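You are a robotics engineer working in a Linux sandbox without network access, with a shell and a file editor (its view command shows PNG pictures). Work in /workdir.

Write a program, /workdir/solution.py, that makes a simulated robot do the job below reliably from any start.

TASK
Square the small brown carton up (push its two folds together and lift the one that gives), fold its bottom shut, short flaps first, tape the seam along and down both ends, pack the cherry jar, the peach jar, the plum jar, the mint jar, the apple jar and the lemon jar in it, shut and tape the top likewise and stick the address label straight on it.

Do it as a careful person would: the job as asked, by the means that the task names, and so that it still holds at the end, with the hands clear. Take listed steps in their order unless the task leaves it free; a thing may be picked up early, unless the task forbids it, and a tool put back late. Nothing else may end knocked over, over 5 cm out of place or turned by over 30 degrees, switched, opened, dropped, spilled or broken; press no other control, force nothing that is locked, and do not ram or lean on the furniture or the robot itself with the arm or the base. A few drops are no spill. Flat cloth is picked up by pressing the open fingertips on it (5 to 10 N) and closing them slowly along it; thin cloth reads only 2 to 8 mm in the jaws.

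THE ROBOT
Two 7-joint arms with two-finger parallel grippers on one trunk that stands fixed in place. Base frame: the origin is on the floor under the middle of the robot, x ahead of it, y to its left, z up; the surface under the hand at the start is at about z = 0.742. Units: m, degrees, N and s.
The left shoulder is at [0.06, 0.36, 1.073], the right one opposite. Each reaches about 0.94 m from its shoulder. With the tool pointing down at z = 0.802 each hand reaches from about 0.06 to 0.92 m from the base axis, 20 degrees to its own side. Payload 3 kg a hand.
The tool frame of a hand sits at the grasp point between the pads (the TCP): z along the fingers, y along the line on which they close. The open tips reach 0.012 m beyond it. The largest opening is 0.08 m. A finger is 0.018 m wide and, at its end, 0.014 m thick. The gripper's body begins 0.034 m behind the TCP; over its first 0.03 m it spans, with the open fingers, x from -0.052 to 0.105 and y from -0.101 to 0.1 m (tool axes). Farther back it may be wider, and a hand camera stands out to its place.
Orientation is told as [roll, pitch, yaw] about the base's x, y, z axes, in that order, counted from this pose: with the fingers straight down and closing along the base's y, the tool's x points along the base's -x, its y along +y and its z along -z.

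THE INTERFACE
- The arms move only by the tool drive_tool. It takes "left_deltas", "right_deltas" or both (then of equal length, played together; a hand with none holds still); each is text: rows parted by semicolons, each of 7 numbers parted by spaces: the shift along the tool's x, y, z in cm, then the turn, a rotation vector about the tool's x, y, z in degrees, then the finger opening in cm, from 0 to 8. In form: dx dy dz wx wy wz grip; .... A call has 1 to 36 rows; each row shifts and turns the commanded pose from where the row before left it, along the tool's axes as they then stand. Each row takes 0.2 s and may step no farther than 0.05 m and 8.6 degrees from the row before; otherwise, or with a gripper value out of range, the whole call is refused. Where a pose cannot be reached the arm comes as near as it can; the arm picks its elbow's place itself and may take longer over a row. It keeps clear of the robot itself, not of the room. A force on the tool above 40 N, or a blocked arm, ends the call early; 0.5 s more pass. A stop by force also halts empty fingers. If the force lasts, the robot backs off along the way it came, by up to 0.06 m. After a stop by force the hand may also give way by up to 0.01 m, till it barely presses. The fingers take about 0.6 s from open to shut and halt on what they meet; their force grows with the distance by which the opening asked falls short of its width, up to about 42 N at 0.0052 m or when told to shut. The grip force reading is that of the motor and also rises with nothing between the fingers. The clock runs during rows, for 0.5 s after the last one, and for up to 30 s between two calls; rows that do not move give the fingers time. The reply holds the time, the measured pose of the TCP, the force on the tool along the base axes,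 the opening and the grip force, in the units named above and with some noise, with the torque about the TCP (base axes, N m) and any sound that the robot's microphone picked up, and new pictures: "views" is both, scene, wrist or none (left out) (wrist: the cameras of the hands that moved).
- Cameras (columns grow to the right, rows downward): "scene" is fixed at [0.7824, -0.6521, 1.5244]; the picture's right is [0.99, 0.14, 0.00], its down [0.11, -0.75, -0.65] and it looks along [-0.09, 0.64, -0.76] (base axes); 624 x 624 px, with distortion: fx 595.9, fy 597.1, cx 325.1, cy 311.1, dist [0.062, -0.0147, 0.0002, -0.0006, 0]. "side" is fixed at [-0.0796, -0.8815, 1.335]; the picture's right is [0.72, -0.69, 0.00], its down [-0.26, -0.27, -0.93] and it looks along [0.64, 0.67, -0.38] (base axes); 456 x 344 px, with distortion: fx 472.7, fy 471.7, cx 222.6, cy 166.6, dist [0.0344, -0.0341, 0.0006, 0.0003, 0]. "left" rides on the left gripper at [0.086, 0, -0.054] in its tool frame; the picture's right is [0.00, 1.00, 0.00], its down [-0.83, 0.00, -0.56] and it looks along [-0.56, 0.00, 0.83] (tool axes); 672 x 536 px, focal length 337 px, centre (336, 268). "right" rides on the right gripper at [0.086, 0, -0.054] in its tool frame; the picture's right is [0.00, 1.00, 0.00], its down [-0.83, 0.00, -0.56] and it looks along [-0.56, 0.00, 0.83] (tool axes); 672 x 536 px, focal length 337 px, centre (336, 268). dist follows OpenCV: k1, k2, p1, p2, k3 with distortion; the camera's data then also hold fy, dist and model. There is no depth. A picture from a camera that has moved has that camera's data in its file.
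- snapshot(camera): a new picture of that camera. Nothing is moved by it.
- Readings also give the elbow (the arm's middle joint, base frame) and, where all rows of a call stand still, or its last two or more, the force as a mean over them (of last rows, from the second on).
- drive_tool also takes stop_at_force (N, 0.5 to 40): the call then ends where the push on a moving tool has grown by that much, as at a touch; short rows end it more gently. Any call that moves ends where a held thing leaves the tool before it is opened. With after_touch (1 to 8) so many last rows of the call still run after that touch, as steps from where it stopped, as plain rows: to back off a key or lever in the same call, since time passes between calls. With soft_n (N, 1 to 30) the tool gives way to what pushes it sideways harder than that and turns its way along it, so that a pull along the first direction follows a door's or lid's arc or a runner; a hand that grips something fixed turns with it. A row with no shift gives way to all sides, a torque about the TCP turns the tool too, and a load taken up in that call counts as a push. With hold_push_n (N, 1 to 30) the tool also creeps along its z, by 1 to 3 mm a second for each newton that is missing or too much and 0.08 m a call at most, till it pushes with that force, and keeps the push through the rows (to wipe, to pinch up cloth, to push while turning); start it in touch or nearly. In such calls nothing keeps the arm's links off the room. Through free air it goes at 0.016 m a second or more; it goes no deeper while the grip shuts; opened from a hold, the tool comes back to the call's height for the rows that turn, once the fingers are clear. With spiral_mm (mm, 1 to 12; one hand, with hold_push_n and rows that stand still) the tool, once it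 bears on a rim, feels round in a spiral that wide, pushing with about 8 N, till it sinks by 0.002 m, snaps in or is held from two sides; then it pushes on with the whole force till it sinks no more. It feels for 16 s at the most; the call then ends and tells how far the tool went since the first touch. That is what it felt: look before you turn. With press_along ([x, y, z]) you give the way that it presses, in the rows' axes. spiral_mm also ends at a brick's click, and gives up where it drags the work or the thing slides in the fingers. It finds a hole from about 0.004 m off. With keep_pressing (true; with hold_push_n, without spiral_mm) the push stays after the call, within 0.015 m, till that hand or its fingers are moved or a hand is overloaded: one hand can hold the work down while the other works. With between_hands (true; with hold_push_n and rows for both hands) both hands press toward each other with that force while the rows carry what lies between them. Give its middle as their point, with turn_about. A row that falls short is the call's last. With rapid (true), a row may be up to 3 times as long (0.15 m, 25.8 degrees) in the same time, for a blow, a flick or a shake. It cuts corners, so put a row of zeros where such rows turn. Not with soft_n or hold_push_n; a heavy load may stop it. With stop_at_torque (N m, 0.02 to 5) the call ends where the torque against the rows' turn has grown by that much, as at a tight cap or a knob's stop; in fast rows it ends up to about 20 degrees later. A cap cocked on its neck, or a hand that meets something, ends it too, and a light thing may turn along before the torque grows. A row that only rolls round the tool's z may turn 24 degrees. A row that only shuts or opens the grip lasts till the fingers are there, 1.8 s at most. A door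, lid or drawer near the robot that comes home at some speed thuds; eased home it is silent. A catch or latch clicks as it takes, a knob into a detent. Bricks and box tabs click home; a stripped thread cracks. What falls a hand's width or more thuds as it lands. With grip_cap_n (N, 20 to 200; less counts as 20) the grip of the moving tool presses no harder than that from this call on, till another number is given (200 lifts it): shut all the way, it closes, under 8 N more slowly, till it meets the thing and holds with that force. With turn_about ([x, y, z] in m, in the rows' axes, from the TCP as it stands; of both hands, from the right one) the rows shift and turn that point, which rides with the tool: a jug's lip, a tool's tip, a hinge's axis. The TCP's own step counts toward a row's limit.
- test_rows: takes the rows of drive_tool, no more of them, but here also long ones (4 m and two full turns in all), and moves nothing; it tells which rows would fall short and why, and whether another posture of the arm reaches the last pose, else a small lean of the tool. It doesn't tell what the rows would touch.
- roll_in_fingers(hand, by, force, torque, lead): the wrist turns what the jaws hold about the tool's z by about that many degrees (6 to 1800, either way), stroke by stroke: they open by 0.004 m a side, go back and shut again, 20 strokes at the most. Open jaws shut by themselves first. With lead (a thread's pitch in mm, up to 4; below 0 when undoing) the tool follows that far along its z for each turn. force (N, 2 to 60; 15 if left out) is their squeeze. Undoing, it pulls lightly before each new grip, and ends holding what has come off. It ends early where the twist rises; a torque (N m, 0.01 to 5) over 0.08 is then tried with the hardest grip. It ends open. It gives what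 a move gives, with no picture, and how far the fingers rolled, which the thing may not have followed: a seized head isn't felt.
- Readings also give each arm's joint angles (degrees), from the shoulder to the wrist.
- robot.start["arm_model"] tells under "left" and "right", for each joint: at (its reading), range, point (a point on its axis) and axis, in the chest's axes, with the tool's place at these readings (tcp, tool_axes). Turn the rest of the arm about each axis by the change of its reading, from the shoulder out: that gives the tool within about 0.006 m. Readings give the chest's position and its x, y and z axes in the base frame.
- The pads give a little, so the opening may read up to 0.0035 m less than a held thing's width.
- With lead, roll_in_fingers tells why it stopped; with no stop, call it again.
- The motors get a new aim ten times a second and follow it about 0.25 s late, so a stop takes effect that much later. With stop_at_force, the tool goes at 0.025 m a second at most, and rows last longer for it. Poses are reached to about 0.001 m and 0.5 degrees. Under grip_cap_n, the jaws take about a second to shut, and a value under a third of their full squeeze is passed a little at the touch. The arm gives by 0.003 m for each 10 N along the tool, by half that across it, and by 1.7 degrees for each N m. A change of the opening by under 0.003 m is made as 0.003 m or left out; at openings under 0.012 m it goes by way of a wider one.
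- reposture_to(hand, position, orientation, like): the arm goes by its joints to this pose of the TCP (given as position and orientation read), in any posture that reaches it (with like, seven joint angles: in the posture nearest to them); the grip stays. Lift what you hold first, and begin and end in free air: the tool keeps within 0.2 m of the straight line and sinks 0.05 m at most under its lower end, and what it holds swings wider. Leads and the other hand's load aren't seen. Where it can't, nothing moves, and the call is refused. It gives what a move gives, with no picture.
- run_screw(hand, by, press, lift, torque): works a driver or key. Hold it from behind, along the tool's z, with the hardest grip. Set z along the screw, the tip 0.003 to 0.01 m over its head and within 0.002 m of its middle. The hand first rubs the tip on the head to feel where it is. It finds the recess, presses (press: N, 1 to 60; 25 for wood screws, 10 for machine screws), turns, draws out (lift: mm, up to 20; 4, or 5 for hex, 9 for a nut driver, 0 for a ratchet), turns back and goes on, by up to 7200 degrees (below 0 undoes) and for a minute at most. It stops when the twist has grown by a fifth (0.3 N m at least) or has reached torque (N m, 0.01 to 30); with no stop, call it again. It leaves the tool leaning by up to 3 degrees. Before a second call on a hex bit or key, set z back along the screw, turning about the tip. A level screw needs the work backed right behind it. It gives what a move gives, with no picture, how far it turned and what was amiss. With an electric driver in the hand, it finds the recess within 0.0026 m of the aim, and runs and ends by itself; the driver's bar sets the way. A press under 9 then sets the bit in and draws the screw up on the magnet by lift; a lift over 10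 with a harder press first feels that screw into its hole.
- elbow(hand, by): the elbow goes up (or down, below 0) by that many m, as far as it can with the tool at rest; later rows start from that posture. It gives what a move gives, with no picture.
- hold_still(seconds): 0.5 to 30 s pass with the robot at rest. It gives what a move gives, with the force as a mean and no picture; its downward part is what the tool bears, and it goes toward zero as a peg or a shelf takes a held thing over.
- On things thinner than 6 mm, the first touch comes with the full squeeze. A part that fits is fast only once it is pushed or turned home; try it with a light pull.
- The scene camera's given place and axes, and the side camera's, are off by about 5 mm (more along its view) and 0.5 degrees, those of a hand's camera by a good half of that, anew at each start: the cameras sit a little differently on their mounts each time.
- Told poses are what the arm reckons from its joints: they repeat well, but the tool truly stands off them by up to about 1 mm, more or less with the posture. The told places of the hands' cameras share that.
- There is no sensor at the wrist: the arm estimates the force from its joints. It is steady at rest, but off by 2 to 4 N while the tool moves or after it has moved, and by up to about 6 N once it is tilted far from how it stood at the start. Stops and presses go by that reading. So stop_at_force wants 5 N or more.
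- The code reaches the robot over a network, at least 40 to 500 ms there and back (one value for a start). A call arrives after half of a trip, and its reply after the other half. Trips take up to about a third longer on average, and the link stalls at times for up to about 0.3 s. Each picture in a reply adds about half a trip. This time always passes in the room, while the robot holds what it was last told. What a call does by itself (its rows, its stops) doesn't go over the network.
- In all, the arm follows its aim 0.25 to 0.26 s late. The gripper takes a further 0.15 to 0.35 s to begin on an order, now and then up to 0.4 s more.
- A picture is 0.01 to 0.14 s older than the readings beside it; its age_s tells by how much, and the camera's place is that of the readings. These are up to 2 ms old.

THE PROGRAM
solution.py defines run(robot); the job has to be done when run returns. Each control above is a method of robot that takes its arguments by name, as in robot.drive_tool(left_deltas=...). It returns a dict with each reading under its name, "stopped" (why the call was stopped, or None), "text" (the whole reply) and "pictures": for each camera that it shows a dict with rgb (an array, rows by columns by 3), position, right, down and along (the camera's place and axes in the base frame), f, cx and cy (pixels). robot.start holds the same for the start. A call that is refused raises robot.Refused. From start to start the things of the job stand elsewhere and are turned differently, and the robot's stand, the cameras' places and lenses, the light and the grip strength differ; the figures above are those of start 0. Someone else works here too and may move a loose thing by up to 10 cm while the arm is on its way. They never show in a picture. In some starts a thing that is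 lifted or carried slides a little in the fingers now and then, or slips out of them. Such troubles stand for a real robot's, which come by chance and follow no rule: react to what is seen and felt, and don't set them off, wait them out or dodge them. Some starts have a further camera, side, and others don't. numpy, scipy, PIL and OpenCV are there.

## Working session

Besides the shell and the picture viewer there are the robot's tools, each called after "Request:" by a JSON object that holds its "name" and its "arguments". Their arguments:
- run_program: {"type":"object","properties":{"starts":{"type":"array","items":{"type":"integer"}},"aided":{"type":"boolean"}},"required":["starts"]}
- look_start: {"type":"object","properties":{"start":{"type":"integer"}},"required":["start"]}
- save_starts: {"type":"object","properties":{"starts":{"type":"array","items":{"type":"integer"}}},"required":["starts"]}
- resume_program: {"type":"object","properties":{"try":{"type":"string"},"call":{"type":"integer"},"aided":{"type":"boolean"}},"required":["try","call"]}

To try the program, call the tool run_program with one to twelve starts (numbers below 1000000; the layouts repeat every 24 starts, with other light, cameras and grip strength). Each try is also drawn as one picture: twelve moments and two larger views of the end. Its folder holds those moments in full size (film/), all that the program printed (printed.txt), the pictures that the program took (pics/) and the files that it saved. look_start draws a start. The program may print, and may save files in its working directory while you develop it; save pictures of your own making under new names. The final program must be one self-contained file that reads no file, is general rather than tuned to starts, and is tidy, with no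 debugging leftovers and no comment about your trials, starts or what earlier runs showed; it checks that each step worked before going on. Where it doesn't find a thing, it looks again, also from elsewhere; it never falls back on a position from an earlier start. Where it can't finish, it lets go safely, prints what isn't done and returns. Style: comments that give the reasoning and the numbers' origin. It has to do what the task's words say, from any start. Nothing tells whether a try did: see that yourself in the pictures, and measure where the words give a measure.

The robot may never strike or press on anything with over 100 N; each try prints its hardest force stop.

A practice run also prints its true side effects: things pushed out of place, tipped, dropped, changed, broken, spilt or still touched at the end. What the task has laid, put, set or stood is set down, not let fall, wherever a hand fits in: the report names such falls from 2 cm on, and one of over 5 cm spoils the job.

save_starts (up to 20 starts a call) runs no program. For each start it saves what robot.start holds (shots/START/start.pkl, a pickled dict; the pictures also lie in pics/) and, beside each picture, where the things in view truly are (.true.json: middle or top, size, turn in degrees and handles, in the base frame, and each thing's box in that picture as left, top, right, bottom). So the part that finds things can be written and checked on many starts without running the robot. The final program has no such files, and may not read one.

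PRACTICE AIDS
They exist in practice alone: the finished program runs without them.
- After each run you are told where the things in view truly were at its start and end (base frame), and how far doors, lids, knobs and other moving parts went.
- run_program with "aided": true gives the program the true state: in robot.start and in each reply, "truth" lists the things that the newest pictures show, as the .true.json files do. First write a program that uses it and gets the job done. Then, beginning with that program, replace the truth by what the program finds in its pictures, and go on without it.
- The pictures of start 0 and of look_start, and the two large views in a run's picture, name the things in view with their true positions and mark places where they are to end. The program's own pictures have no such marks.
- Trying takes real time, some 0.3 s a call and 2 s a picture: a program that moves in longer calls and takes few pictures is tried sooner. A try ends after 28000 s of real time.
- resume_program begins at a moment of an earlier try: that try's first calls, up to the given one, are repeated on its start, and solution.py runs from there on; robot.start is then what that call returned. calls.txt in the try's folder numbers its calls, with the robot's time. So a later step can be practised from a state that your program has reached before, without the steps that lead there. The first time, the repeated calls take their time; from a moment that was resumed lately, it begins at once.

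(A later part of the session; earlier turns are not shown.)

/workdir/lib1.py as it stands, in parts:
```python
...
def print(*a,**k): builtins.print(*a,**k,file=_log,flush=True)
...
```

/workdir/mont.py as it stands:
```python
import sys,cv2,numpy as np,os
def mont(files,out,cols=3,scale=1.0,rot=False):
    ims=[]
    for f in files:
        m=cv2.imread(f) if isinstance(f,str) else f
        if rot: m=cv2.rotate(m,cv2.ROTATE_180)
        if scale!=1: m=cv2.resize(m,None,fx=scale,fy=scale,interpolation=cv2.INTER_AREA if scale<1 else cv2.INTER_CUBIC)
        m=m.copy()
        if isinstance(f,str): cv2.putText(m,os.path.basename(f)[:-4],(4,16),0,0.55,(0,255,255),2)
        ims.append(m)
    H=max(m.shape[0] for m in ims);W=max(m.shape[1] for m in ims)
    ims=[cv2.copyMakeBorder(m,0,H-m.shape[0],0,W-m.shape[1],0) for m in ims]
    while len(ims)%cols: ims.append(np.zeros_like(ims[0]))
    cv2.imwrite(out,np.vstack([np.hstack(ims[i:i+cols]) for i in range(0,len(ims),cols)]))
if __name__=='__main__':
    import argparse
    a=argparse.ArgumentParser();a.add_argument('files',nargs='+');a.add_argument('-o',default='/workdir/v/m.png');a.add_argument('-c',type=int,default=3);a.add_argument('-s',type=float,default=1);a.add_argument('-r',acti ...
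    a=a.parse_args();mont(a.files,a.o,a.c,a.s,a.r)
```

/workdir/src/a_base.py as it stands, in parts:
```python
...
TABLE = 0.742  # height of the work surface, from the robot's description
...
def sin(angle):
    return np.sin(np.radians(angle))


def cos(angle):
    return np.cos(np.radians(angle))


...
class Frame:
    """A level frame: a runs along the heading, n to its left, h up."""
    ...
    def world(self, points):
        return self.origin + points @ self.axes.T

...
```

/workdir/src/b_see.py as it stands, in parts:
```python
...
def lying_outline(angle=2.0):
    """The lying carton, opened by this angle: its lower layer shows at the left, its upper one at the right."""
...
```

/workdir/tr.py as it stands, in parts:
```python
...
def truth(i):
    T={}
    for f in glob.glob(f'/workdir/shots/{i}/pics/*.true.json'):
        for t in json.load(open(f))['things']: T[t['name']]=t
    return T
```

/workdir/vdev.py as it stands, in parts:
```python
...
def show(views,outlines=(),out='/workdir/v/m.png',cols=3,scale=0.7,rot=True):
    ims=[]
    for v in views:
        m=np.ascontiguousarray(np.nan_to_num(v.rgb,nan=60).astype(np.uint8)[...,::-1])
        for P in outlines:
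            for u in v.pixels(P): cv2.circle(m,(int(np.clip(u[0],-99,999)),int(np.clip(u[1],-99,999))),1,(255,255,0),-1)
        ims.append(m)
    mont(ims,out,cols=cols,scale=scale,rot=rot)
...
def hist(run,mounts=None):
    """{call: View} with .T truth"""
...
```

Request:
{"name": "run_program", "arguments": {"starts": [0,1,7], "aided": true}}

```text
start 0: the program ran to its end; ended at 198 s after 129 calls; force stops 1, the hardest at 50 N; side effects: gift carton back bottom is still touched; gift carton front bottom is still touched; picture: runs/053_start0/film.png
truly, at the start (base frame, m): small brown carton middle [0.71, 0.045, 0.744], turned -90.0 degrees; cherry jar middle [0.645, 0.215, 0.77], turned -105.0 degrees; small brown carton inside top [0.67, 0.045, 0.82], turned -90.0 degrees; peach jar middle [0.736, 0.18, 0.77], turned -87.0 degrees; plum jar middle [0.809, 0.215, 0.77], turned -91.0 degrees; mint jar middle [0.636, -0.4, 0.77], turned -87.0 degrees; apple jar middle [0.667, -0.257, 0.77], turned -166.0 degrees; lemon jar middle [0.897, -0.303, 0.77], turned -11.0 degrees; address label middle [0.76, -0.395, 0.817], turned -90.0 degrees; small brown carton left bottom flap middle [0.63, 0.075, 0.75], turned to 0.0 degrees (shut 90.0, open 0.0); small brown carton front bottom flap middle [0.626, 0.045, 0.744], turned to 0.0 degrees (shut 90.0, open 0.0); small brown carton right bottom flap middle [0.63, -0.135, 0.746], turned to -0.0 degrees (shut 90.0, open 0.0); small brown carton back bottom flap middle [0.626, -0.105, 0.753], turned to 0.0 degrees (shut 90.0, open 0.0); small brown carton left wall middle [0.71, 0.075, 0.75], turned to 2.0 degrees (shut 90.0, open 0.0); label feeder middle [0.786, -0.395, 0.779],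 turned -90.0 degrees; small brown carton right wall middle [0.71, -0.135, 0.746], turned to 2.0 degrees (shut 90.0, open 0.0)
truly, at the end (base frame, m): small brown carton middle [0.562, -0.039, 0.864], turned 20.0 degrees; cherry jar middle [0.591, 0.262, 0.77], turned -47.0 degrees; small brown carton inside top [0.536, 0.033, 0.903], turned 20.0 degrees; peach jar middle [0.59, 0.341, 0.77], turned -97.0 degrees; plum jar middle [0.591, 0.41, 0.77], turned -37.0 degrees; mint jar middle [0.636, -0.4, 0.77], turned -87.0 degrees; apple jar middle [0.59, -0.249, 0.77], turned -156.0 degrees; lemon jar middle [0.592, -0.317, 0.77], turned -100.0 degrees; address label middle [0.76, -0.395, 0.817], turned -90.0 degrees; small brown carton back bottom flap middle [0.642, 0.1, 0.945], turned to -20.2 degrees (shut 90.0, open 0.0); small brown carton front bottom flap middle [0.561, -0.037, 0.947], turned to 3.4 degrees (shut 90.0, open 0.0); small brown carton left bottom flap middle [0.503, -0.01, 0.943], turned to -1.4 degrees (shut 90.0, open 0.0); small brown carton back wall middle [0.646, 0.088, 0.864], turned to 145.0 degrees (shut 90.0, open 0.0); small brown carton right bottom flap middle [0.704, 0.06, 0.944], turned to -0.0 degrees (shut 90.0, open 0.0); small brown carton left wall middle [0.504, -0.011, 0.864], turned to 35.0 degrees (shut 90.0, open 0.0); small brown carton right wall middle [0.704, 0.06, 0.864], turned to 35.0 degrees (shut 90.0, open 0.0)
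truly, parts that move: small brown carton left bottom flap turns from 90 (shut) to 0 (open) degrees: 0 at the start, -1.4 to 0 on the way, -1.4 at the end; small brown carton front bottom flap turns from 90 (shut) to 0 (open) degrees: 0 at the start, 0 to 3.4 on the way, 3.4 at the end; small brown carton right bottom flap turns from 90 (shut) to 0 (open) degrees: -0 at the start, -0 to -0 on the way, -0 at the end; small brown carton back bottom flap turns from 90 (shut) to 0 (open) degrees: 0 at the start, -20.2 to 0.3 on the way, -20.2 at the end; small brown carton left wall turns from 90 (shut) to 0 (open) degrees: 2 at the start, 2 to 87.9 on the way, 35 at the end; small brown carton right wall turns from 90 (shut) to 0 (open) degrees: 2 at the start, 2 to 87.9 on the way, 35 at the end; small brown carton left top flap turns from 90 (shut) to 0 (open) degrees: 0 at the start, 0 to 0 on the way, 0 at the end; small brown carton front top flap turns from 90 (shut) to 0 (open) degrees: 0 at the start, 0 to 0 on the way, 0 at the end

start 1: the program ran to its end; ended at 199 s after 115 calls; force stops 0; side effects: none; picture: runs/053_start1/film.png
truly, at the start (base frame, m): small brown carton middle [0.642, 0.169, 0.744], turned -77.0 degrees; cherry jar middle [0.625, 0.363, 0.77], turned -122.0 degrees; small brown carton inside top [0.603, 0.16, 0.82], turned -77.0 degrees; peach jar middle [0.72, 0.382, 0.77], turned -5.0 degrees; plum jar middle [0.796, 0.363, 0.77], turned 80.0 degrees; mint jar middle [0.663, -0.207, 0.77], turned -48.0 degrees; apple jar middle [0.765, -0.108, 0.77], turned 106.0 degrees; lemon jar middle [0.9, -0.147, 0.77], turned 32.0 degrees; address label middle [0.76, -0.245, 0.817], turned -90.0 degrees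; small brown carton right bottom flap middle [0.606, -0.024, 0.746], turned to -0.0 degrees (shut 90.0, open 0.0); small brown carton back bottom flap middle [0.595, 0.004, 0.753], turned to 0.0 degrees (shut 90.0, open 0.0); small brown carton left bottom flap middle [0.557, 0.18, 0.75], turned to 0.0 degrees (shut 90.0, open 0.0); small brown carton right wall middle [0.683, -0.006, 0.746], turned to 2.0 degrees (shut 90.0, open 0.0); small brown carton back wall middle [0.676, 0.023, 0.753], turned to 178.0 degrees (shut 90.0, open 0.0); small brown carton front bottom flap middle [0.56, 0.15, 0.744], turned to 0.0 degrees (shut 90.0, open 0.0); small brown carton left wall middle [0.635, 0.199, 0.75], turned to 2.0 degrees (shut 90.0, open 0.0)
truly, at the end (base frame, m): small brown carton middle [0.671, -0.021, 0.863], turned 23.0 degrees; cherry jar middle [0.592, 0.474, 0.77], turned -111.0 degrees; small brown carton inside top [0.64, 0.05, 0.903], turned 23.0 degrees; peach jar middle [0.593, 0.544, 0.77], turned 34.0 degrees; plum jar middle [0.796, 0.363, 0.77], turned 80.0 degrees; mint jar middle [0.663, -0.207, 0.77], turned -48.0 degrees; apple jar middle [0.765, -0.108, 0.77], turned 106.0 degrees; lemon jar middle [0.593, -0.218, 0.77], turned 160.0 degrees; address label middle [0.76, -0.245, 0.817], turned -90.0 degrees; small brown carton back bottom flap middle [0.602, 0.158, 0.914], turned to -82.2 degrees (shut 90.0, open 0.0); small brown carton front bottom flap middle [0.686, -0.055, 0.913], turned to -83.5 degrees (shut 90.0, open 0.0); small brown carton left bottom flap middle [0.545, 0.009, 0.943], turned to -1.4 degrees (shut 90.0, open 0.0); small brown carton back wall middle [0.617, 0.124, 0.863], turned to 93.2 degrees (shut 90.0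, open 0.0); small brown carton right bottom flap middle [0.742, 0.094, 0.943], turned to -0.0 degrees (shut 90.0, open 0.0); small brown carton left wall middle [0.546, 0.009, 0.863], turned to 86.8 degrees (shut 90.0, open 0.0); small brown carton right wall middle [0.742, 0.094, 0.863], turned to 86.8 degrees (shut 90.0, open 0.0)
truly, parts that move: small brown carton right bottom flap turns from 90 (shut) to 0 (open) degrees: -0 at the start, -0 to -0 on the way, -0 at the end; small brown carton back bottom flap turns from 90 (shut) to 0 (open) degrees: 0 at the start, -148.4 to 0 on the way, -82.2 at the end; small brown carton left bottom flap turns from 90 (shut) to 0 (open) degrees: 0 at the start, -1.4 to 0 on the way, -1.4 at the end; small brown carton right wall turns from 90 (shut) to 0 (open) degrees: 2 at the start, 2 to 135 on the way, 86.8 at the end; small brown carton back wall turns from 90 (shut) to 0 (open) degrees: 178 at the start, 45 to 178 on the way, 93.2 at the end; small brown carton front bottom flap turns from 90 (shut) to 0 (open) degrees: 0 at the start, -150.7 to 0 on the way, -83.5 at the end; small brown carton left wall turns from 90 (shut) to 0 (open) degrees: 2 at the start, 2 to 135 on the way, 86.8 at the end; small brown carton left top flap turns from 90 (shut) to 0 (open) degrees: 0 at the start, 0 to 1.3 on the way, 1.3 at the end

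start 7: the program ran to its end; ended at 202 s after 122 calls; force stops 0; side effects: gift carton back bottom is still touched; picture: runs/053_start7/film.png
truly, at the start (base frame, m): cherry jar middle [0.65, 0.376, 0.77], turned -99.0 degrees; small brown carton inside top [0.705, 0.195, 0.82], turned -99.0 degrees; peach jar middle [0.729, 0.355, 0.77], turned -123.0 degrees; plum jar middle [0.819, 0.377, 0.77], turned 93.0 degrees; mint jar middle [0.9, -0.191, 0.77], turned 174.0 degrees; apple jar middle [0.666, -0.093, 0.77], turned -64.0 degrees; lemon jar middle [0.687, -0.248, 0.77], turned 103.0 degrees; address label middle [0.767, -0.25, 0.817], turned -87.0 degrees; label feeder middle [0.793, -0.249, 0.779], turned -87.0 degrees; small brown carton left bottom flap middle [0.67, 0.231, 0.75], turned to 0.0 degrees (shut 90.0, open 0.0); small brown carton front bottom flap middle [0.661, 0.202, 0.744], turned to 0.0 degrees (shut 90.0, open 0.0); small brown carton right bottom flap middle [0.636, 0.024, 0.746], turned to -0.0 degrees (shut 90.0, open 0.0); small brown carton right wall middle [0.715, 0.011, 0.746], turned to 2.0 degrees (shut 90.0, open 0.0); small brown carton back bottom flap middle [0.637, 0.054, 0.753], turned to 0.0 degrees (shut 90.0, open 0.0); small brown carton left wall middle [0.749, 0.218, 0.75], turned to 2.0 degrees (shut 90.0, open 0.0); small brown carton back wall middle [0.72, 0.041, 0.753], turned to 178.0 degrees (shut 90.0, open 0.0)
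truly, at the end (base frame, m): small brown carton middle [0.546, -0.021, 0.866], turned 20.0 degrees; cherry jar middle [0.577, 0.239, 0.77], turned -106.0 degrees; small brown carton inside top [0.52, 0.052, 0.903], turned 20.0 degrees; peach jar middle [0.588, 0.304, 0.77], turned -164.0 degrees; plum jar middle [0.589, 0.373, 0.77], turned 85.0 degrees; mint jar middle [0.631, -0.288, 0.77], turned -94.0 degrees; apple jar middle [0.59, -0.227, 0.77], turned -52.0 degrees; lemon jar middle [0.687, -0.248, 0.77], turned 103.0 degrees; address label middle [0.767, -0.25, 0.817], turned -87.0 degrees; small brown carton front bottom flap middle [0.545, -0.018, 0.95], turned to 1.4 degrees (shut 90.0, open 0.0); small brown carton back bottom flap middle [0.64, 0.108, 0.944], turned to -20.1 degrees (shut 90.0, open 0.0); small brown carton left bottom flap middle [0.494, 0.005, 0.944], turned to -1.4 degrees (shut 90.0, open 0.0); small brown carton right bottom flap middle [0.695, 0.073, 0.945], turned to -0.0 degrees (shut 90.0, open 0.0); small brown carton back wall middle [0.646, 0.094, 0.863], turned to 151.9 degrees (shut 90.0, open 0.0); small brown carton left wall middle [0.496, 0.002, 0.865], turned to 28.1 degrees (shut 90.0, open 0.0); small brown carton right wall middle [0.696, 0.071, 0.865], turned to 28.1 degrees (shut 90.0, open 0.0)
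truly, parts that move: small brown carton left bottom flap turns from 90 (shut) to 0 (open) degrees: 0 at the start, -2.2 to 0 on the way, -1.4 at the end; small brown carton front bottom flap turns from 90 (shut) to 0 (open) degrees: 0 at the start, 0 to 4.4 on the way, 1.4 at the end; small brown carton right bottom flap turns from 90 (shut) to 0 (open) degrees: -0 at the start, -0 to -0 on the way, -0 at the end; small brown carton right wall turns from 90 (shut) to 0 (open) degrees: 2 at the start, 2 to 87.6 on the way, 28.1 at the end; small brown carton back bottom flap turns from 90 (shut) to 0 (open) degrees: 0 at the start, -21.7 to 0.3 on the way, -20.1 at the end; small brown carton left wall turns from 90 (shut) to 0 (open) degrees: 2 at the start, 2 to 87.6 on the way, 28.1 at the end; small brown carton back wall turns from 90 (shut) to 0 (open) degrees: 178 at the start, 92.4 to 178 on the way, 151.9 at the end; small brown carton right top flap turns from 90 (shut) to 0 (open) degrees: -0 at the start, -0 to -0 on the way, -0 at the end
```

```bash
cd /workdir; ./L 053_start1 | sed -n '/look_at_lying/,$p' | sed -E 's/ F [-0-9,]+//g'; for s in 0 7; do ./L 053_start$s | grep -A12 "LOC find_lying" | tail -n 22 | sed -E 's/ F [-0-9,]+//g' | grep -v open_by | head -0;  ./L 053_start$s | tail -n 22 | sed -E 's/ F [-0-9,]+//g'; done
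```

```text
53 look_at_lying:868  |l 0.520,0.340,1.070 lag 0.1,0.2,0.2 g63.7 q3,-15,-0,135,0,60,2 |r 0.593,-0.216,0.933 lag -0.4,-0.7,0.7 g64.3 q-50,42,65,111,-11,68,-115 
54 look_at_lying:869  |l 0.626,0.244,0.982 lag 0.3,0.7,0.0 g79.7 q8,11,3,118,-1,51,-64 |r 0.699,-0.068,0.983 lag -0.6,-0.0,1.1 g79.9 q-5,35,33,90,-4,57,11 
  JARS app 1.7,0.9
  LOC find_lying:858 lying_outline 0.6600 0.0971 13.4 [3.] share 0.70
      TRUTH box 0.6590 0.0965 0.7480 psi -76.8 age 0 ctn [0.642, 0.169, 0.744] y-77.0 t0 ribo -0 lebo 0 riwa 2 bawa 178 lewa 2 leto 0 rito -0
58 open_by_folds:1033  |l 0.614,0.297,0.772 lag 1.0,0.9,0.8 g0.0 q3,32,3,125,5,22,-75 |r 0.697,-0.058,0.782 lag -0.2,0.3,1.0 g79.9 q0,54,27,90,-10,39,11 
59 open_by_folds:1034  |l 0.613,0.297,0.756 lag 0.3,0.5,-0.1 g0.0 q3,34,3,124,5,20,-75 |r 0.697,-0.058,0.768 lag -0.0,-0.5,1.9 g79.9 q1,55,26,89,-10,38,11 
60 open_by_folds:1035  |l 0.613,0.297,0.755 lag 0.4,0.8,4.0 g0.0 q3,34,3,124,4,20,-75 |r 0.697,-0.058,0.768 lag 0.2,-0.1,6.2 g79.4 q2,55,26,89,-11,39,12 
61 open_by_folds:1037  |l 0.614,0.296,0.758 lag 1.0,-0.2,0.4 g0.0 q3,34,3,124,4,20,-75 |r 0.697,-0.057,0.775 lag -0.1,0.8,0.2 g79.9 q1,54,27,89,-10,39,11 
62 open_by_folds:1038  |l 0.619,0.280,0.758 lag -0.0,10.2,0.3 g0.0 q5,35,3,122,4,22,-72 |r 0.695,-0.043,0.775 lag 4.5,-11.4,0.4 g80.2 q3,55,26,88,-11,39,14 
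63 open_by_folds:1043  |l 0.618,0.281,0.757 lag 0.8,2.8,0.0 g0.0 q4,35,3,123,4,21,-73 |r 0.688,-0.020,0.853 lag 1.1,-3.4,1.6 g79.9 q2,47,30,90,-10,45,16 
64 open_by_folds:1048  |l 0.608,0.325,0.761 lag 1.5,4.5,3.6 g0.0 q-3,33,6,126,6,19,-79 |r 0.659,0.103,0.918 lag 1.3,-3.2,5.0 g79.9 q14,48,29,78,-10,53,26 
65 open_by_folds:1049  |l 0.616,0.283,0.757 lag 0.4,-0.4,-0.3 g0.0 q4,35,3,123,5,21,-74 |r 0.692,-0.037,0.821 lag -0.3,0.0,0.7 g79.9 q1,50,29,90,-10,42,14 
66 open_by_folds:1052  |l 0.611,0.309,0.760 lag 0.7,0.6,0.0 g0.0 q2,33,3,125,5,20,-76 |r 0.697,-0.061,0.824 lag -0.3,0.7,0.7 g79.9 q-2,49,29,91,-10,42,12 
67 open_by_folds:1053  |l 0.610,0.307,0.929 lag 0.6,-0.6,-0.6 g0.0 q1,11,4,127,4,40,-75 |r 0.697,-0.061,0.929 lag -0.5,0.4,-0.5 g79.9 q-4,39,32,92,-6,52,12 
68 look_at_lying:868  |l 0.610,0.307,0.930 lag 0.5,-0.8,-0.1 g0.0 q1,11,4,127,4,40,-75 |r 0.697,-0.061,0.931 lag -0.6,0.5,0.6 g79.9 q-4,39,32,91,-6,52,12 
69 look_at_lying:869  |l 0.626,0.242,0.982 lag 0.5,-0.9,-0.1 g79.9 q6,11,6,119,-2,50,-64 |r 0.699,-0.068,0.982 lag -0.7,0.1,0.4 g79.9 q-5,35,33,90,-4,57,11 
  JARS app 1.5,1.0
  LOC find_lying:858 lying_outline 0.7301 0.1174 11.9 [28.8] share 0.17
      TRUTH box 0.6560 0.1050 0.7800 psi -76.4 age 0 ctn [0.64, 0.17, 0.744] y-76.0 t0 babo 0 lebo 0 riwa 27 bawa 153 lewa 27 leto 0 bato 0
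73 look_at_lying:868  |l 0.625,0.242,0.982 lag 0.2,-0.5,0.0 g79.9 q6,11,6,119,-1,50,-64 |r 0.699,-0.068,0.982 lag -0.6,0.2,0.4 g79.9 q-5,35,33,90,-4,57,11 
74 look_at_lying:869  |l 0.577,0.231,0.982 lag 0.2,-0.3,-0.2 g79.9 q7,4,7,128,-1,48,-62 |r 0.650,-0.080,0.983 lag -0.7,0.0,0.6 g79.9 q-9,26,35,104,0,52,10 
  JARS app 1.5,1.0
  LOC find_lying:858 lying_outline 0.6580 0.0991 13.6 [28.3] share 0.51
      TRUTH box 0.6560 0.1050 0.7800 psi -76.4 age 0 ctn [0.64, 0.17, 0.744] y-76.0 t0 ribo -0 babo 0 lebo 0 riwa 27 bawa 153 lewa 27 leto 0
    TRUTH box 0.6560 0.1050 0.7800 psi -76.4 age 0 ctn [0.64, 0.17, 0.744] y-76.0 t0 ribo -0 babo 0 lebo 0 riwa 27 bawa 153 lewa 27 leto 0
    cherr 0.592,0.474,0.770 peach 0.593,0.544,0.770 plum  0.796,0.363,0.770 mint  0.663,-0.207,0.770 apple 0.765,-0.108,0.770 lemon 0.593,-0.218,0.770 addre 0.760,-0.245,0.817 y-90.0 t0 red t 0.712,0.483,0.771 y8.0 t0
== STEP 2 stand it bottom up (call 78, t 120)
79 withdraw:795  |r 0.650,-0.080,0.983 lag -0.6,0.0,0.5 g79.9 q-9,26,35,103,0,52,10 
80 withdraw:797 RP |r 0.520,-0.260,1.070 lag 0.1,-0.3,-0.3 g79.9 q12,-13,0,133,-0,60,12 
81 stand_bottom_up:1070 RP |l 0.516,0.071,1.000 lag -0.2,0.1,0.3 g79.9 q-42,-11,77,140,-53,24,6 
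82 stand_bottom_up:1071  |l 0.516,0.071,0.839 lag 0.2,0.7,-0.7 g79.9 q-64,-72,105,133,-79,-2,76 
83 stand_bottom_up:1072  |l 0.560,0.082,0.839 lag -0.1,0.6,-1.0 g79.9 q-70,-85,100,126,-79,-14,81 
84 pinch_flap:1107  |l 0.560,0.081,0.839 lag 0.1,0.2,-0.5 g3.5 q-70,-86,100,126,-79,-14,81 
85 stand_bottom_up:1082  |l 0.560,0.081,0.986 lag 0.4,-0.0,-0.3 g3.5 q-102,-15,130,119,14,52,-57 
86 stand_bottom_up:1084  |l 0.586,0.086,0.986 lag 0.5,0.6,-0.1 g3.5 q-99,-23,123,114,23,56,32 
87 stand_bottom_up:1085  |l 0.587,0.086,0.972 lag 1.0,-0.3,6.6 g3.5 q-100,-24,124,114,25,54,31 
88 stand_bottom_up:1088  |l 0.579,0.107,0.968 lag 0.9,0.3,5.4 g3.5 q-105,-13,128,128,45,36,10 
89 stand_bottom_up:1090 RP |r 0.533,-0.092,1.045 lag -0.3,-0.5,0.2 g79.9 q20,0,6,123,14,57,-1 
90 stand_bottom_up:1091  |r 0.524,-0.062,0.965 lag 0.7,1.1,-0.2 g59.9 q28,8,2,126,17,45,-2 
91 pinch_flap:1107  |r 0.524,-0.063,0.965 lag 0.4,0.1,0.1 g4.1 q28,8,2,126,16,45,-1 
92 stand_bottom_up:1097  |l 0.484,0.082,0.962 lag 1.2,0.7,-0.5 g3.5 q-94,4,127,145,26,23,30 |r 0.623,-0.047,0.963 lag 0.5,0.6,0.2 g6.5 q23,23,2,105,26,54,-12 
93 stand_bottom_up:1099  |l 0.481,0.078,0.962 lag 0.5,0.1,-0.6 g3.5 q-94,4,127,145,25,23,31 |r 0.625,-0.043,0.962 lag 0.1,1.0,0.0 g6.2 q23,23,2,104,26,54,-12 
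94 stand_bottom_up:1099  |l 0.479,0.074,0.961 lag 0.7,-0.1,-0.9 g3.5 q-94,4,127,145,25,22,31 |r 0.627,-0.040,0.963 lag 0.4,0.8,0.5 g6.2 q23,24,2,104,26,54,-12 
95 stand_bottom_up:1099  |l 0.477,0.071,0.962 lag 0.1,-0.1,-0.5 g3.5 q-93,4,128,145,25,22,32 |r 0.629,-0.036,0.962 lag 0.5,1.2,0.0 g6.2 q23,24,2,103,26,54,-11 
96 stand_bottom_up:1099  |l 0.475,0.067,0.961 lag 0.5,-0.2,-1.1 g3.5 q-93,4,128,145,26,22,32 |r 0.631,-0.033,0.962 lag 0.3,0.8,-0.2 g6.2 q23,25,2,102,26,54,-11 
97 stand_bottom_up:1099  |l 0.474,0.064,0.962 lag 0.6,0.5,-0.2 g3.8 q-93,4,128,145,25,22,32 |r 0.632,-0.029,0.963 lag 0.3,0.7,0.6 g6.2 q24,25,2,101,26,54,-11 
98 stand_bottom_up:1099  |l 0.473,0.060,0.962 lag 1.1,0.7,-0.7 g3.8 q-92,3,128,144,26,22,33 |r 0.634,-0.025,0.963 lag 0.3,0.9,0.5 g6.2 q24,26,2,100,26,55,-10 
99 stand_bottom_up:1099  |l 0.473,0.057,0.961 lag 1.7,1.4,-1.4 g4.1 q-92,3,128,144,26,22,34 |r 0.635,-0.023,0.962 lag 0.9,-0.6,-0.1 g6.5 q24,26,2,100,25,55,-10 
100 stand_bottom_up:1100  |l 0.517,0.108,0.965 lag 0.7,-0.2,3.1 g4.1 q-99,1,127,141,33,27,19 |r 0.589,-0.073,0.961 lag 0.3,1.4,-1.0 g4.3 q22,17,2,114,27,51,-15 
101 stand_bottom_up:1101  |l 0.519,0.105,0.967 lag 1.0,0.5,3.2 g3.8 q-99,-0,127,139,26,30,26 |r 0.588,-0.069,0.964 lag 0.6,1.4,0.2 g3.8 q24,16,2,114,23,50,-11 
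102 stand_bottom_up:1103  |r 0.588,-0.070,0.964 lag 0.2,1.0,-0.1 g40.0 q23,16,2,115,24,50,-10 
103 stand_bottom_up:1103  |l 0.519,0.105,0.967 lag 0.9,0.5,3.5 g40.5 q-99,-0,126,139,25,30,27 
104 stand_bottom_up:1104  |l 0.504,0.141,1.033 lag -0.0,-1.1,-0.6 g40.5 q-107,18,130,142,-1,37,44 |r 0.602,-0.108,1.034 lag 0.5,0.6,-0.1 g40.0 q20,11,-0,111,21,60,-11 
    TRUTH box 0.6340 0.0605 0.8875 psi 31.3 age 6 ctn [0.672, -0.02, 0.863] y24.0 t90 ribo -0 babo -13 lebo -1 bawa 93 frbo -8 lewa 87 leto 1 frto 1 bato -1
    cherr 0.592,0.474,0.770 peach 0.593,0.544,0.770 plum  0.796,0.363,0.770 mint  0.663,-0.207,0.770 apple 0.765,-0.108,0.770 lemon 0.593,-0.218,0.770 addre 0.760,-0.245,0.817 y-90.0 t0 red t 0.712,0.483,0.771 y8.0 t0
== STEP 3 spread the long bottom flaps (call 105, t 178)
106 flank:803 RP |l 0.568,0.171,1.068 lag -0.1,-0.7,-0.2 g40.5 q-15,-1,36,120,1,61,-50 
107 flank:803 RP |r 0.664,-0.092,1.068 lag 0.1,-0.3,-0.2 g40.0 q22,20,3,92,-1,68,-86 
108 splay:1117  |l 0.597,0.093,0.981 lag -0.0,-0.0,0.0 g0.0 q-11,13,36,123,5,36,-50 |r 0.635,-0.012,0.980 lag -0.2,1.1,-0.6 g0.0 q22,26,6,98,15,55,-90 
109 splay:1118  |l 0.577,0.151,0.870 lag 0.4,1.7,0.3 g0.0 q-5,22,27,126,-17,36,-36 |r 0.657,-0.071,0.870 lag 1.4,-1.4,0.9 g0.0 q25,34,1,101,-1,45,-83 
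110 splay:1119  |l 0.575,0.152,1.031 lag 0.1,0.0,-0.6 g0.0 q-9,4,32,120,-3,56,-46 |r 0.657,-0.071,1.032 lag 0.7,0.2,-0.1 g0.0 q24,22,2,94,-1,64,-83 
111 look_at_box:890  |l 0.572,0.162,1.058 lag 0.1,-0.3,0.0 g79.9 q-10,1,31,119,-0,60,-49 |r 0.661,-0.082,1.059 lag 0.5,0.4,0.4 g79.7 q23,20,2,93,-1,67,-84 
  LOC find_box:879 top_outline 0.6471 0.0529 23.2 [-82.4 -82.6   2.6] share 0.80
      TRUTH box 0.6440 0.0515 0.8630 psi 23.4 age 0 ctn [0.671, -0.021, 0.863] y23.0 t90 ribo -0 babo -82 lebo -1 riwa 87 bawa 93 frbo -84 lewa 87
    TRUTH box 0.6440 0.0515 0.8630 psi 23.4 age 0 ctn [0.671, -0.021, 0.863] y23.0 t90 ribo -0 babo -82 lebo -1 riwa 87 bawa 93 frbo -84 lewa 87
    cherr 0.592,0.474,0.770 peach 0.593,0.544,0.770 plum  0.796,0.363,0.770 mint  0.663,-0.207,0.770 apple 0.765,-0.108,0.770 lemon 0.593,-0.218,0.770 addre 0.760,-0.245,0.817 y-90.0 t0 red t 0.712,0.483,0.771 y8.0 t0
== END OK t 198
112 look_at_lying:869  |l 0.662,0.119,0.982 lag 0.7,-0.9,0.4 g80.0 q11,22,12,102,-5,56,-65 |r 0.660,-0.199,0.982 lag -0.0,1.0,-0.5 g79.7 q28,17,-18,111,25,52,-4 
  JARS app 1.0,0.1
  LOC find_lying:858 lying_outline 0.7094 -0.0291 -0.1 [27.7] share 0.49
      TRUTH box 0.7090 -0.0220 0.7800 psi -90.0 age 0 ctn [0.709, 0.045, 0.744] y-90.0 t0 lebo 0 ribo -0 babo 0 lewa 27 riwa 27 bawa 153 bato 0
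    TRUTH box 0.7090 -0.0220 0.7800 psi -90.0 age 0 ctn [0.709, 0.045, 0.744] y-90.0 t0 lebo 0 ribo -0 babo 0 lewa 27 riwa 27 bawa 153 bato 0
    cherr 0.591,0.262,0.770 peach 0.590,0.341,0.770 plum  0.591,0.410,0.770 mint  0.636,-0.400,0.770 apple 0.590,-0.249,0.770 lemon 0.592,-0.317,0.770 addre 0.760,-0.395,0.817 y-90.0 t0 red t 0.670,0.316,0.771 y10.0 t0
== STEP 2 stand it bottom up (call 116, t 166)
117 withdraw:795  |r 0.660,-0.199,0.981 lag 0.3,1.0,-0.7 g79.7 q28,18,-18,111,25,52,-4 
118 withdraw:797 RP |r 0.520,-0.280,1.071 lag 0.1,-0.4,0.5 g79.7 q10,-14,0,134,-0,60,10 
119 stand_bottom_up:1070 RP |l 0.565,-0.023,0.998 lag -0.2,0.3,-0.3 g80.0 q73,14,-36,124,-53,20,-4 
120 stand_bottom_up:1071  |l 0.565,-0.024,0.839 lag -0.2,-0.1,0.4 g80.0 q84,42,-42,117,-113,27,76 
121 stand_bottom_up:1072  |l 0.610,-0.024,0.838 lag -0.3,0.1,-0.1 g80.0 q78,46,-42,110,-114,23,75 
122 pinch_flap:1107  |l 0.609,-0.023,0.839 lag -0.5,0.2,0.5 g3.4 q78,46,-42,110,-114,23,75 
123 stand_bottom_up:1082  |l 0.609,-0.024,0.986 lag -0.6,-0.7,0.2 g3.4 q40,26,-6,96,3,59,-57 
124 stand_bottom_up:1084  |l 0.585,0.065,0.987 lag 0.2,-0.1,0.2 g3.4 q47,15,-19,112,6,54,45 
125 stand_bottom_up:1085  |l 0.585,0.064,0.973 lag 0.8,-1.0,7.8 g3.4 q47,16,-19,113,6,51,45 
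126 stand_bottom_up:1088  |l 0.577,0.086,0.969 lag 0.3,0.3,6.3 g3.4 q39,9,-13,128,33,31,20 
127 stand_bottom_up:1090 RP |r 0.530,-0.112,1.045 lag -0.6,-0.6,-0.5 g79.7 q19,-2,6,125,14,56,-3 
128 stand_bottom_up:1091  |r 0.522,-0.081,0.989 lag 1.4,2.1,24.2 g59.5 q20,4,8,128,18,47,-5 STOP stopped in row 7 (right hand): the force on the tool passed its limit at 50 N (the readings are from after the stop); the c
== TROUBLE stopped in row 7 (right hand): the force on the tool passed its limit at 50 N (the readings are from after the ['stand_bottom_up:1091', 'go:524', 'together:548', 'note:521']
    TRUTH box 0.6040 0.0245 0.8640 psi 19.5 age 0 ctn [0.562, -0.039, 0.864] y20.0 t90 lebo -1 frbo 3 ribo -0 babo -20 lewa 35 riwa 35 bawa 145
    cherr 0.591,0.262,0.770 peach 0.590,0.341,0.770 plum  0.591,0.410,0.770 mint  0.636,-0.400,0.770 apple 0.590,-0.249,0.770 lemon 0.592,-0.317,0.770 addre 0.760,-0.395,0.817 y-90.0 t0 red t 0.670,0.316,0.771 y10.0 t0
  JARS che -0.8,-0.2 pea -1.0,-0.8
  LOC find_lying:858 lying_outline 0.7294 0.1171 -9.2 [27.5] share 0.44
      TRUTH box 0.7325 0.1240 0.7805 psi 81.1 age 0 ctn [0.743, 0.19, 0.744] y-99.0 t0 lebo 0 ribo -0 riwa 27 babo 0 lewa 27 bawa 153 leto 0
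    TRUTH box 0.7325 0.1240 0.7805 psi 81.1 age 0 ctn [0.743, 0.19, 0.744] y-99.0 t0 lebo 0 ribo -0 riwa 27 babo 0 lewa 27 bawa 153 leto 0
    cherr 0.589,0.233,0.770 peach 0.589,0.303,0.770 plum  0.589,0.373,0.770 mint  0.631,-0.288,0.770 apple 0.590,-0.227,0.770 lemon 0.687,-0.248,0.770 addre 0.767,-0.250,0.817 y-87.0 t0 red t 0.734,0.477,0.771 y2.0 t0
== STEP 2 stand it bottom up (call 108, t 167)
109 withdraw:795  |r 0.655,-0.045,0.982 lag 0.7,0.5,0.3 g79.9 q-4,26,33,104,-2,45,36 
110 withdraw:797 RP |r 0.520,-0.271,1.070 lag 0.0,-0.8,0.3 g79.9 q10,-13,1,134,0,60,11 
111 stand_bottom_up:1070 RP |l 0.587,0.145,0.998 lag -0.6,-0.2,0.0 g79.9 q50,4,-35,137,-73,2,-11 
112 stand_bottom_up:1071  |l 0.588,0.145,0.838 lag 0.7,-0.2,0.1 g79.9 q38,24,-12,134,-160,42,87 
113 stand_bottom_up:1072  |l 0.632,0.139,0.837 lag 0.1,1.1,-0.5 g79.9 q36,29,-12,125,-161,38,87 
114 pinch_flap:1107  |l 0.633,0.138,0.838 lag 0.7,0.3,-0.4 g3.3 q36,29,-12,125,-161,38,87 
115 stand_bottom_up:1082  |l 0.633,0.138,0.986 lag 0.6,-0.5,-0.4 g3.3 q-11,19,34,110,-13,55,-70 
116 stand_bottom_up:1084  |l 0.583,0.075,0.986 lag 1.0,-0.4,-0.9 g3.3 q5,15,25,114,-8,53,54 
117 stand_bottom_up:1085  |l 0.584,0.074,0.973 lag 1.8,-0.7,7.0 g3.3 q5,16,25,114,-9,51,54 
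118 stand_bottom_up:1088  |l 0.577,0.096,0.968 lag 1.6,0.6,5.7 g3.3 q-7,9,32,130,22,28,26 
119 stand_bottom_up:1090 RP |r 0.528,-0.100,1.045 lag -0.5,0.9,-0.3 g79.9 q18,-1,7,124,14,56,-2 
120 stand_bottom_up:1091  |r 0.518,-0.072,0.981 lag 0.3,1.0,15.7 g61.4 q20,5,9,128,19,46,-5 
121 pinch_flap:1107  |r 0.518,-0.073,0.966 lag -0.0,-0.3,0.6 g0.0 q20,6,9,129,16,44,-2 
== TROUBLE the fingers missed the flap ['stand_bottom_up:1092', 'pinch_flap:1109']
    TRUTH box 0.5960 0.0365 0.8650 psi 19.0 age 0 ctn [0.546, -0.021, 0.866] y20.0 t92 lebo -1 frbo 1 ribo -0 riwa 28 babo -20 lewa 28 bawa 152
    cherr 0.577,0.239,0.770 peach 0.588,0.304,0.770 plum  0.589,0.373,0.770 mint  0.631,-0.288,0.770 apple 0.590,-0.227,0.770 lemon 0.687,-0.248,0.770 addre 0.767,-0.250,0.817 y-87.0 t0 red t 0.734,0.477,0.771 y2.0 t0
```

```bash
cd /workdir; cat sim.py; sed -n 1,60p kin.py; ls shots | tr '\n' ' '; cat tr.py | head -20
```

```text
"""offline kinematic stand-in for the robot: postures, reach, arm-arm and arm-wall clearance"""
import numpy as np, kin
from kin import Rot,Arm,rot
from scipy.spatial import cKDTree
R0=np.diag([-1.,1,-1])
def boxpts(x,y,z,d=0.008):
    g=[np.linspace(a,b,max(2,int((b-a)/d)+1)) for a,b in(x,y,z)]
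    P=np.stack(np.meshgrid(*g,indexing='ij'),-1).reshape(-1,3)
    on=np.zeros(len(P),bool)
    for i in range(3): on|=(P[:,i]==g[i][0])|(P[:,i]==g[i][-1])
    return P[on]
def _body():
    B=boxpts((-.031,.031),(-.1,.1),(-.1,-.034)); B[:,0]*=np.interp(abs(B[:,1]),[0.03,0.1],[1,0.65])
    a=np.linspace(0,6.28,24); W=np.array([[.045*np.cos(t),.045*np.sin(t),z] for t in a for z in np.arange(-.2,-.1,.012)])
    return np.vstack([B,boxpts((-.052,-.028),(-.016,.016),(-.077,-.04)),boxpts((.079,.105),(-.013,.013),(-.075,-.049)),boxpts((.03,.08),(-.01,.01),(-.085,-.07)),W])
BODY=_body()
def fingers(g):
    F=boxpts((-.009,.009),(0,1),(-.034,.012),0.006); F=F[(F[:,1]==0)|(F[:,1]==1)]; F[:,1]=g/2+F[:,1]*np.interp(F[:,2],[-.02,.008],[.026,.014])
    return np.vstack([F,F*[1,-1,1]])
def links(A,q):
    p,R,P,Ax=A.fk(q,True); S=[]
    for a,b,r in((1,2,.06),(2,3,.06)):
        for t in np.linspace(0,1,7): S.append([*(P[a]+(P[b]-P[a])*t),r])
    sg=1 if A.h=='right' else -1; f=-sg*Ax[4]; y=Ax[5]*sg
    for k in(-.055,0,.055): S.append([*(P[3]+Ax[3]*k),.055])
    for t,k,r in((.34,0,.058),(.3,0,.058),(.25,0,.058),(.2,.02,.055),(.15,.05,.045),(.1,.075,.04),(.05,.085,.042),(0,.08,.05),(0,.04,.048),(0,0,.048)): S.append([*(P[4]+f*t+y*k),r])
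    for t in(.03,.07,.11,.14): S.append([*(P[6]-R[:,2]*t),.047])
    return np.array(S),p,R,P
class Fake:
    def __init__(s,start=kin.S,wall=0.53,q=None):
        s.A={h:Arm(h,start) for h in('left','right')}; s.q={h:np.array(q[h] if q else start[h+'_joint angles'],float) for h in s.A}
        s.g={h:0.08 for h in s.A}; s.cmd={h:s.A[h].fk(s.q[h]) for h in s.A}; s.wall=wall; s.start=s.reply(); s.extra=None; s.env=None; s.n=0; s.verbose=True
    def reply(s):
        r={'stopped':None,'text':'','clock':0,'pictures':{}}
        for h in s.A:
            p,R=s.cmd[h]; r[h+'_position']=list(np.round(p,4)); r[h+'_orientation']=list(Rot.from_matrix(R@R0.T).as_euler('xyz',degrees=True))
            r[h+'_wrist_force']=r[h+'_torque']=[0,0,0]; r[h+'_opening']=s.g[h]; r[h+'_grip_force']=0; r[h+'_joint angles']=list(s.q[h]); r[h+'_elbow']=list(s.A[h].fk(s.q[h],True)[2][3])
        return r
    def measure(s,m):
        L={h:links(s.A[h],s.q[h]) for h in s.A}; H={h:np.vstack([BODY,fingers(s.g[h])])@L[h][2].T+L[h][1] for h in s.A}
        if s.extra is not None: H['left']=np.vstack([H['left'],s.extra@L['left'][2].T+L['left'][1]])
        l,r=L['left'][0],L['right'][0]
        d=min((np.linalg.norm(l[:,None,:3]-r[None,:,:3],axis=2)-l[:,3:]-r[:,3]).min(),(cKDTree(H['left']).query(r[:,:3])[0]-r[:,3]).min(),(cKDTree(H['right']).query(l[:,:3])[0]-l[:,3]).min(),cKDTree(H['left']).query(H['right'][::2])[0].min())
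        v={'arms':d,'wall':s.wall-max((l[7:,1]+l[7:,3]).max(),H['left'][:,1].max())}
        for h in s.A:
            v[h[0]+'lim']=np.minimum(s.q[h]-s.A[h].lim[:,0],s.A[h].lim[:,1]-s.q[h]).min()/1000; v[h[0]+'q4']=s.q[h][3]/1000; v[h[0]+'q6']=s.q[h][5]/1000
            v[h[0]+'z']=min(H[h][:len(BODY),2].min(),(L[h][0][:,2]-L[h][0][:,3]).min())-0.742
            if s.env: v[h[0]+'env']=s.env(H[h][:len(BODY)])
        for k in v: m[k]=min(m.get(k,9),v[k])
    def say(s,m,tag):
        s.n+=1
        if s.verbose: print('%3d'%s.n,tag,' '.join('%s %d'%(k,v*1000) for k,v in m.items() if k in('arms','wall') or (k[0] in tag and v<{'lim':.012,'q4':.055,'q6':.012,'z':.08,'env':.02}[k[1:]])),*[h[0]+str(np.round(s.q[h]).astype(int).tolist()).replace(' ','') for h in s.A if h[0] in tag])
    def drive_tool(s,left_deltas=None,right_deltas=None,**k):
        rows={h:[[float(v) for v in r.split()] for r in d.split(';')] for h,d in(('left',left_deltas),('right',right_deltas)) if d}; m={}; bad=''
        for i in range(len(next(iter(rows.values())))):
            for h in rows:
                r=rows[h][i]; p,R=s.cmd[h]
                for t in(.5,1):
                    c=(p+R@np.array(r[:3])/100*t,R@Rot.from_rotvec(np.array(r[3:6])*t,degrees=True).as_matrix())
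                    s.q[h],ok=s.A[h].ik(*c,s.q[h])
                s.cmd[h]=c; s.g[h]=r[6]/100
                if not ok and h not in bad: bad+=' FAIL %s ROW %d'%(h,i)
            s.measure(m)
        s.say(m,''.join(h[0] for h in rows)+bad.upper()); return s.reply()
    def elbow(s,hand,by):
        A=s.A[hand]; q=s.q[hand]; z0=A.fk(q,True)[2][3][2]; m={}
        for _ in range(150):
            p,R,P,Ax=A.fk(q,True); n=np.linalg.svd(np.vstack([np.cross(Ax,p-P).T,Ax.T]))[2][-1]
            c=[A.ik(*s.cmd[hand],q+sg*2*n)[0] for sg in(1,-1)]; zs=[A.fk(x,True)[2][3][2]*np.sign(by) for x in c]; i=int(np.argmax(zs))
            if zs[i]<=P[3][2]*np.sign(by)+1e-5 or abs(P[3][2]-z0)>=abs(by): break
            q=c[i]
        s.q[hand]=q; s.measure(m); s.say(m,hand[0]+' ELBOW'); return s.reply()
    def reposture_to(s,hand,position,orientation,like):
        c=(np.array(position),kin.rpy(*orientation)); q,ok=s.A[hand].ik(*c,np.array(like,float),pull=np.array(like,float)); q0=s.q[hand]; m={}
        for t in np.linspace(0,1,10): s.q[hand]=q0+(q-q0)*t; s.measure(m)
        s.cmd[hand]=c; s.say(m,hand[0]+' REPOST'+('' if ok else ' FAIL')); return s.reply()
    def hold_still(s,seconds): return s.reply()
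    def snapshot(s,camera): return {'pictures':{camera:None}}

GUN=np.vstack([boxpts((-.11,.015),(-.011,.011),(-.018,.018)),boxpts((.0,.125),(-.045,.015),(.022,.028)),np.array([[.081+.051*np.cos(t),-.023+.051*np.sin(t),z] for t in np.linspace(0,6.28,30) for z in(-.026,0,.022)]),boxpts((.125,.194),(.01,.047),(-.027,.028))])
def clear(ql,qr,extra=None,g=(0.022,0.08)):
    f=Fake(q={'left':ql,'right':qr}); f.extra=extra; f.g={'left':g[0],'right':g[1]}; m={}; f.measure(m); return round(m['arms']*1000),round(m['wall']*1000)
def why(ql,qr,g=(0.08,0.08),extra=None):
    A={h:Arm(h) for h in('left','right')}; q={'left':np.array(ql,float),'right':np.array(qr,float)}; g=dict(zip(A,g))
    L={h:links(A[h],q[h]) for h in A}; T={h:np.vstack([BODY,fingers(g[h])]) for h in A}
    if extra is not None: T['left']=np.vstack([T['left'],extra])
    H={h:T[h]@L[h][2].T+L[h][1] for h in A}; l,r=L['left'][0],L['right'][0]
    D=np.linalg.norm(l[:,None,:3]-r[None,:,:3],axis=2)-l[:,3:]-r[:,3]; print('link-link %d'%(D.min()*1000),np.unravel_index(D.argmin(),D.shape),end='; ')
    for a,b,S in(('left','right',r),('right','left',l)):
        d,i=cKDTree(H[a]).query(S[:,:3]); d=d-S[:,3]; k=d.argmin(); print(a,'hand',T[a][i[k]].round(3),'-link',k,'%d'%(d[k]*1000),end='; ')
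    d,i=cKDTree(H['left']).query(H['right']); k=d.argmin(); print('hands %d'%(d[k]*1000),T['left'][i[k]].round(3),T['right'][k].round(3))
import numpy as np, pickle
from scipy.spatial.transform import Rotation as Rot
from scipy.optimize import least_squares
R0=np.diag([-1.,1.,-1.]); X,Y,Z=np.eye(3)
def rpy(r,p,y): return Rot.from_euler('xyz',[r,p,y],degrees=True).as_matrix()@R0
def rot(ax,deg):
    ax=np.asarray(ax,float); ax=ax/np.linalg.norm(ax); a=np.radians(deg)
    K=np.array([[0,-ax[2],ax[1]],[ax[2],0,-ax[0]],[-ax[1],ax[0],0]]); return np.eye(3)+np.sin(a)*K+(1-np.cos(a))*K@K
S=pickle.load(open('/workdir/shots/0/start.pkl','rb'))
class Arm:
    def __init__(s,h,start=S):
        m=start['arm_model'][h]; c=np.array(start['chest position'])
        s.at=np.array(m['at']); s.lim=np.array(m['range']); s.pt=np.array(m['point'])+c; s.ax=np.array(m['axis']); s.tcp=np.array(m['tcp'])+c; s.R=np.array(m['tool_axes']).T
        u,_,vt=np.linalg.svd(s.R); s.R=u@vt; s.h=h
    def fk(s,q,full=False):
        R=np.eye(3); t=np.zeros(3); P=[];A=[]
        for i in range(7):
            P.append(R@s.pt[i]+t); A.append(R@s.ax[i])
            Q=rot(s.ax[i],q[i]-s.at[i]); t=t+R@(s.pt[i]-Q@s.pt[i]); R=R@Q
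        if full: return R@s.tcp+t,R@s.R,np.array(P),np.array(A)
        return R@s.tcp+t,R@s.R
    def ik(s,p,R,q0,it=60,pull=None,margin=3):
        q=np.array(q0,float)
        for k in range(it):
            p1,R1,P,A=s.fk(q,True)
            e=np.r_[p-p1,0.3*Rot.from_matrix(R@R1.T).as_rotvec()]
            if np.linalg.norm(e)<2e-4 and (pull is None or k>20): return q,True
            J=np.vstack([np.cross(A,p1-P).T,0.3*A.T])
            lo=q<=s.lim[:,0]+margin+1e-6; hi=q>=s.lim[:,1]-margin-1e-6
            for _ in range(2):
                Jp=J.T@np.linalg.inv(J@J.T+1e-4*np.eye(6)); d=Jp@e
                if pull is not None and k<=20: d+=0.3*(np.eye(7)-Jp@J)@np.radians(pull-q)
                bad=(lo&(d<0))|(hi&(d>0))
                if not bad.any(): break
                J=J.copy(); J[:,bad]=0
            d*=min(1,0.4/np.abs(d).max()); q=np.clip(q+np.degrees(d),s.lim[:,0]+margin,s.lim[:,1]-margin)
        return q,False
    def all(s,p,R,n=40,seed=0):
        rng=np.random.default_rng(seed); out=[]
        for _ in range(n):
            q0=rng.uniform(s.lim[:,0],s.lim[:,1]); q0[1]=abs(q0[1])*0.8; q0[0]*=0.5
            q,ok=s.ik(np.array(p,float),R,q0)
            if ok: out.append((q,s.fk(q,True)[2]))
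        return out
    def report(s,p,R,n=60,k=8):
        o=[(q,P) for q,P in s.all(p,R,n) if abs(q[0])<125]
        o.sort(key=lambda a:a[1][3][1])
        for q,P in o[::max(1,len(o)//k)]: print('   ',np.round(q).astype(int),'elbow',np.round(P[3],2),'wrist',np.round(P[4],2))
        if not o: print('    none')
def frame(z,x):
    z=np.array(z,float);z/=np.linalg.norm(z);x=np.array(x,float);x=x-z*(x@z);x/=np.linalg.norm(x);return np.stack([x,np.cross(z,x),z],1)
def follow(A,q,poses,n=20,pr=True):
    q=np.array(q,float); p0,Ra=A.fk(q); out=[]
    for p,R in poses:
        rv=Rot.from_matrix(R@Ra.T).as_rotvec(); good=True; ey=[]; mg=99; jump=0
        for t in np.linspace(0,1,n+1)[1:]:
            q1,ok=A.ik(p0+(np.array(p)-p0)*t,Rot.from_rotvec(rv*t).as_matrix()@Ra,q); good&=ok; jump=max(jump,np.abs(q1-q).max()); q=q1
            P=A.fk(q,True)[2]; ey.append(abs(P[2:4,1]).max()); mg=min(mg,np.minimum(q-A.lim[:,0],A.lim[:,1]-q).min()); out.append(q)
        p0,Ra=np.array(p),R
        if pr: print('  ',np.round(q).astype(int),'ok' if good else 'FAIL','elbow',np.round(P[3],2),'max|y| %.2f margin %d jump %d'%(max(ey),mg,jump))
0 1 10 1000 11 12 13 14 15 16 17 18 19 2 20 21 22 23 24 25 29 3 34 4 48 5 5003 53 6 7 8 9 import json,glob,pickle
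def truth(i):
    T={}
    for f in glob.glob(f'/workdir/shots/{i}/pics/*.true.json'):
        for t in json.load(open(f))['things']: T[t['name']]=t
    return T
```

```bash
cd /workdir; cat > t2.py <<'E'
from tr import *; import numpy as np
for i in range(24):
    T=truth(i); c=T.get('small brown carton')
    if c is None: 
        w=T['small brown carton left wall']; print(i,'?',w['centre']); continue
    h=c['yaw']+90; p=np.array(c['centre'][:2])-0.075*np.array([-np.sin(np.radians(h)),np.cos(np.radians(h))])
    print(i,p.round(3),round(h),end=' | ')
E
python3 t2.py
cat > t1.py <<'E'
from vdev import *
V=hist('053_start1'); print(list(V))
ks=list(V)[-6:-2]
F=Frame(0.657,0.0975,13.6,TABLE)
show([V[k] for k in ks],[F.world(lying_outline(27)[:,0])],cols=2,scale=1)
E
python3 t1.py
```

```text
0 [ 0.71 -0.03] 0 | 1 [0.659 0.096] 13 | 2 [0.645 0.032] 1 | 3 [0.69  0.008] -7 | 4 [0.721 0.041] 0 | 5 [ 0.687 -0.045] 13 | 6 [0.66  0.104] 15 | 7 ? [0.749, 0.218, 0.75]
8 [0.669 0.025] -1 | 9 [0.644 0.024] -3 | 10 [0.681 0.114] 16 | 11 [0.71 0.12] 0 | [2, 3, 5, 6, 8, 9, 15, 28, 43, 55, 56, 70, 71, 75, 76, 112, 113]Traceback (most recent call last):
  File "/workdir/t2.py", line 5, in <module>
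    w=T['small brown carton left wall']; print(i,'?',w['centre']); continue
      ~^^^^^^^^^^^^^^^^^^^^^^^^^^^^^^^^
KeyError: 'small brown carton left wall'
```

```bash
cd /workdir; sed -i "s/ks=list(V)\[-6:-2\]/ks=[70,71,75,76]/" t1.py; python3 t1.py; python3 - <<'E'
from tr import *; import numpy as np
for i in range(12,24):
    T=truth(i); print(i,[(k[19:],v['centre'][:2],v.get('yaw')) for k,v in T.items() if 'carton' in k and 'leaf' not in k][:2])
E
```

```text
[2, 3, 5, 6, 8, 9, 15, 28, 43, 55, 56, 70, 71, 75, 76, 112, 113]Traceback (most recent call last):
  File "<stdin>", line 3, in <module>
KeyError: 'centre'
```

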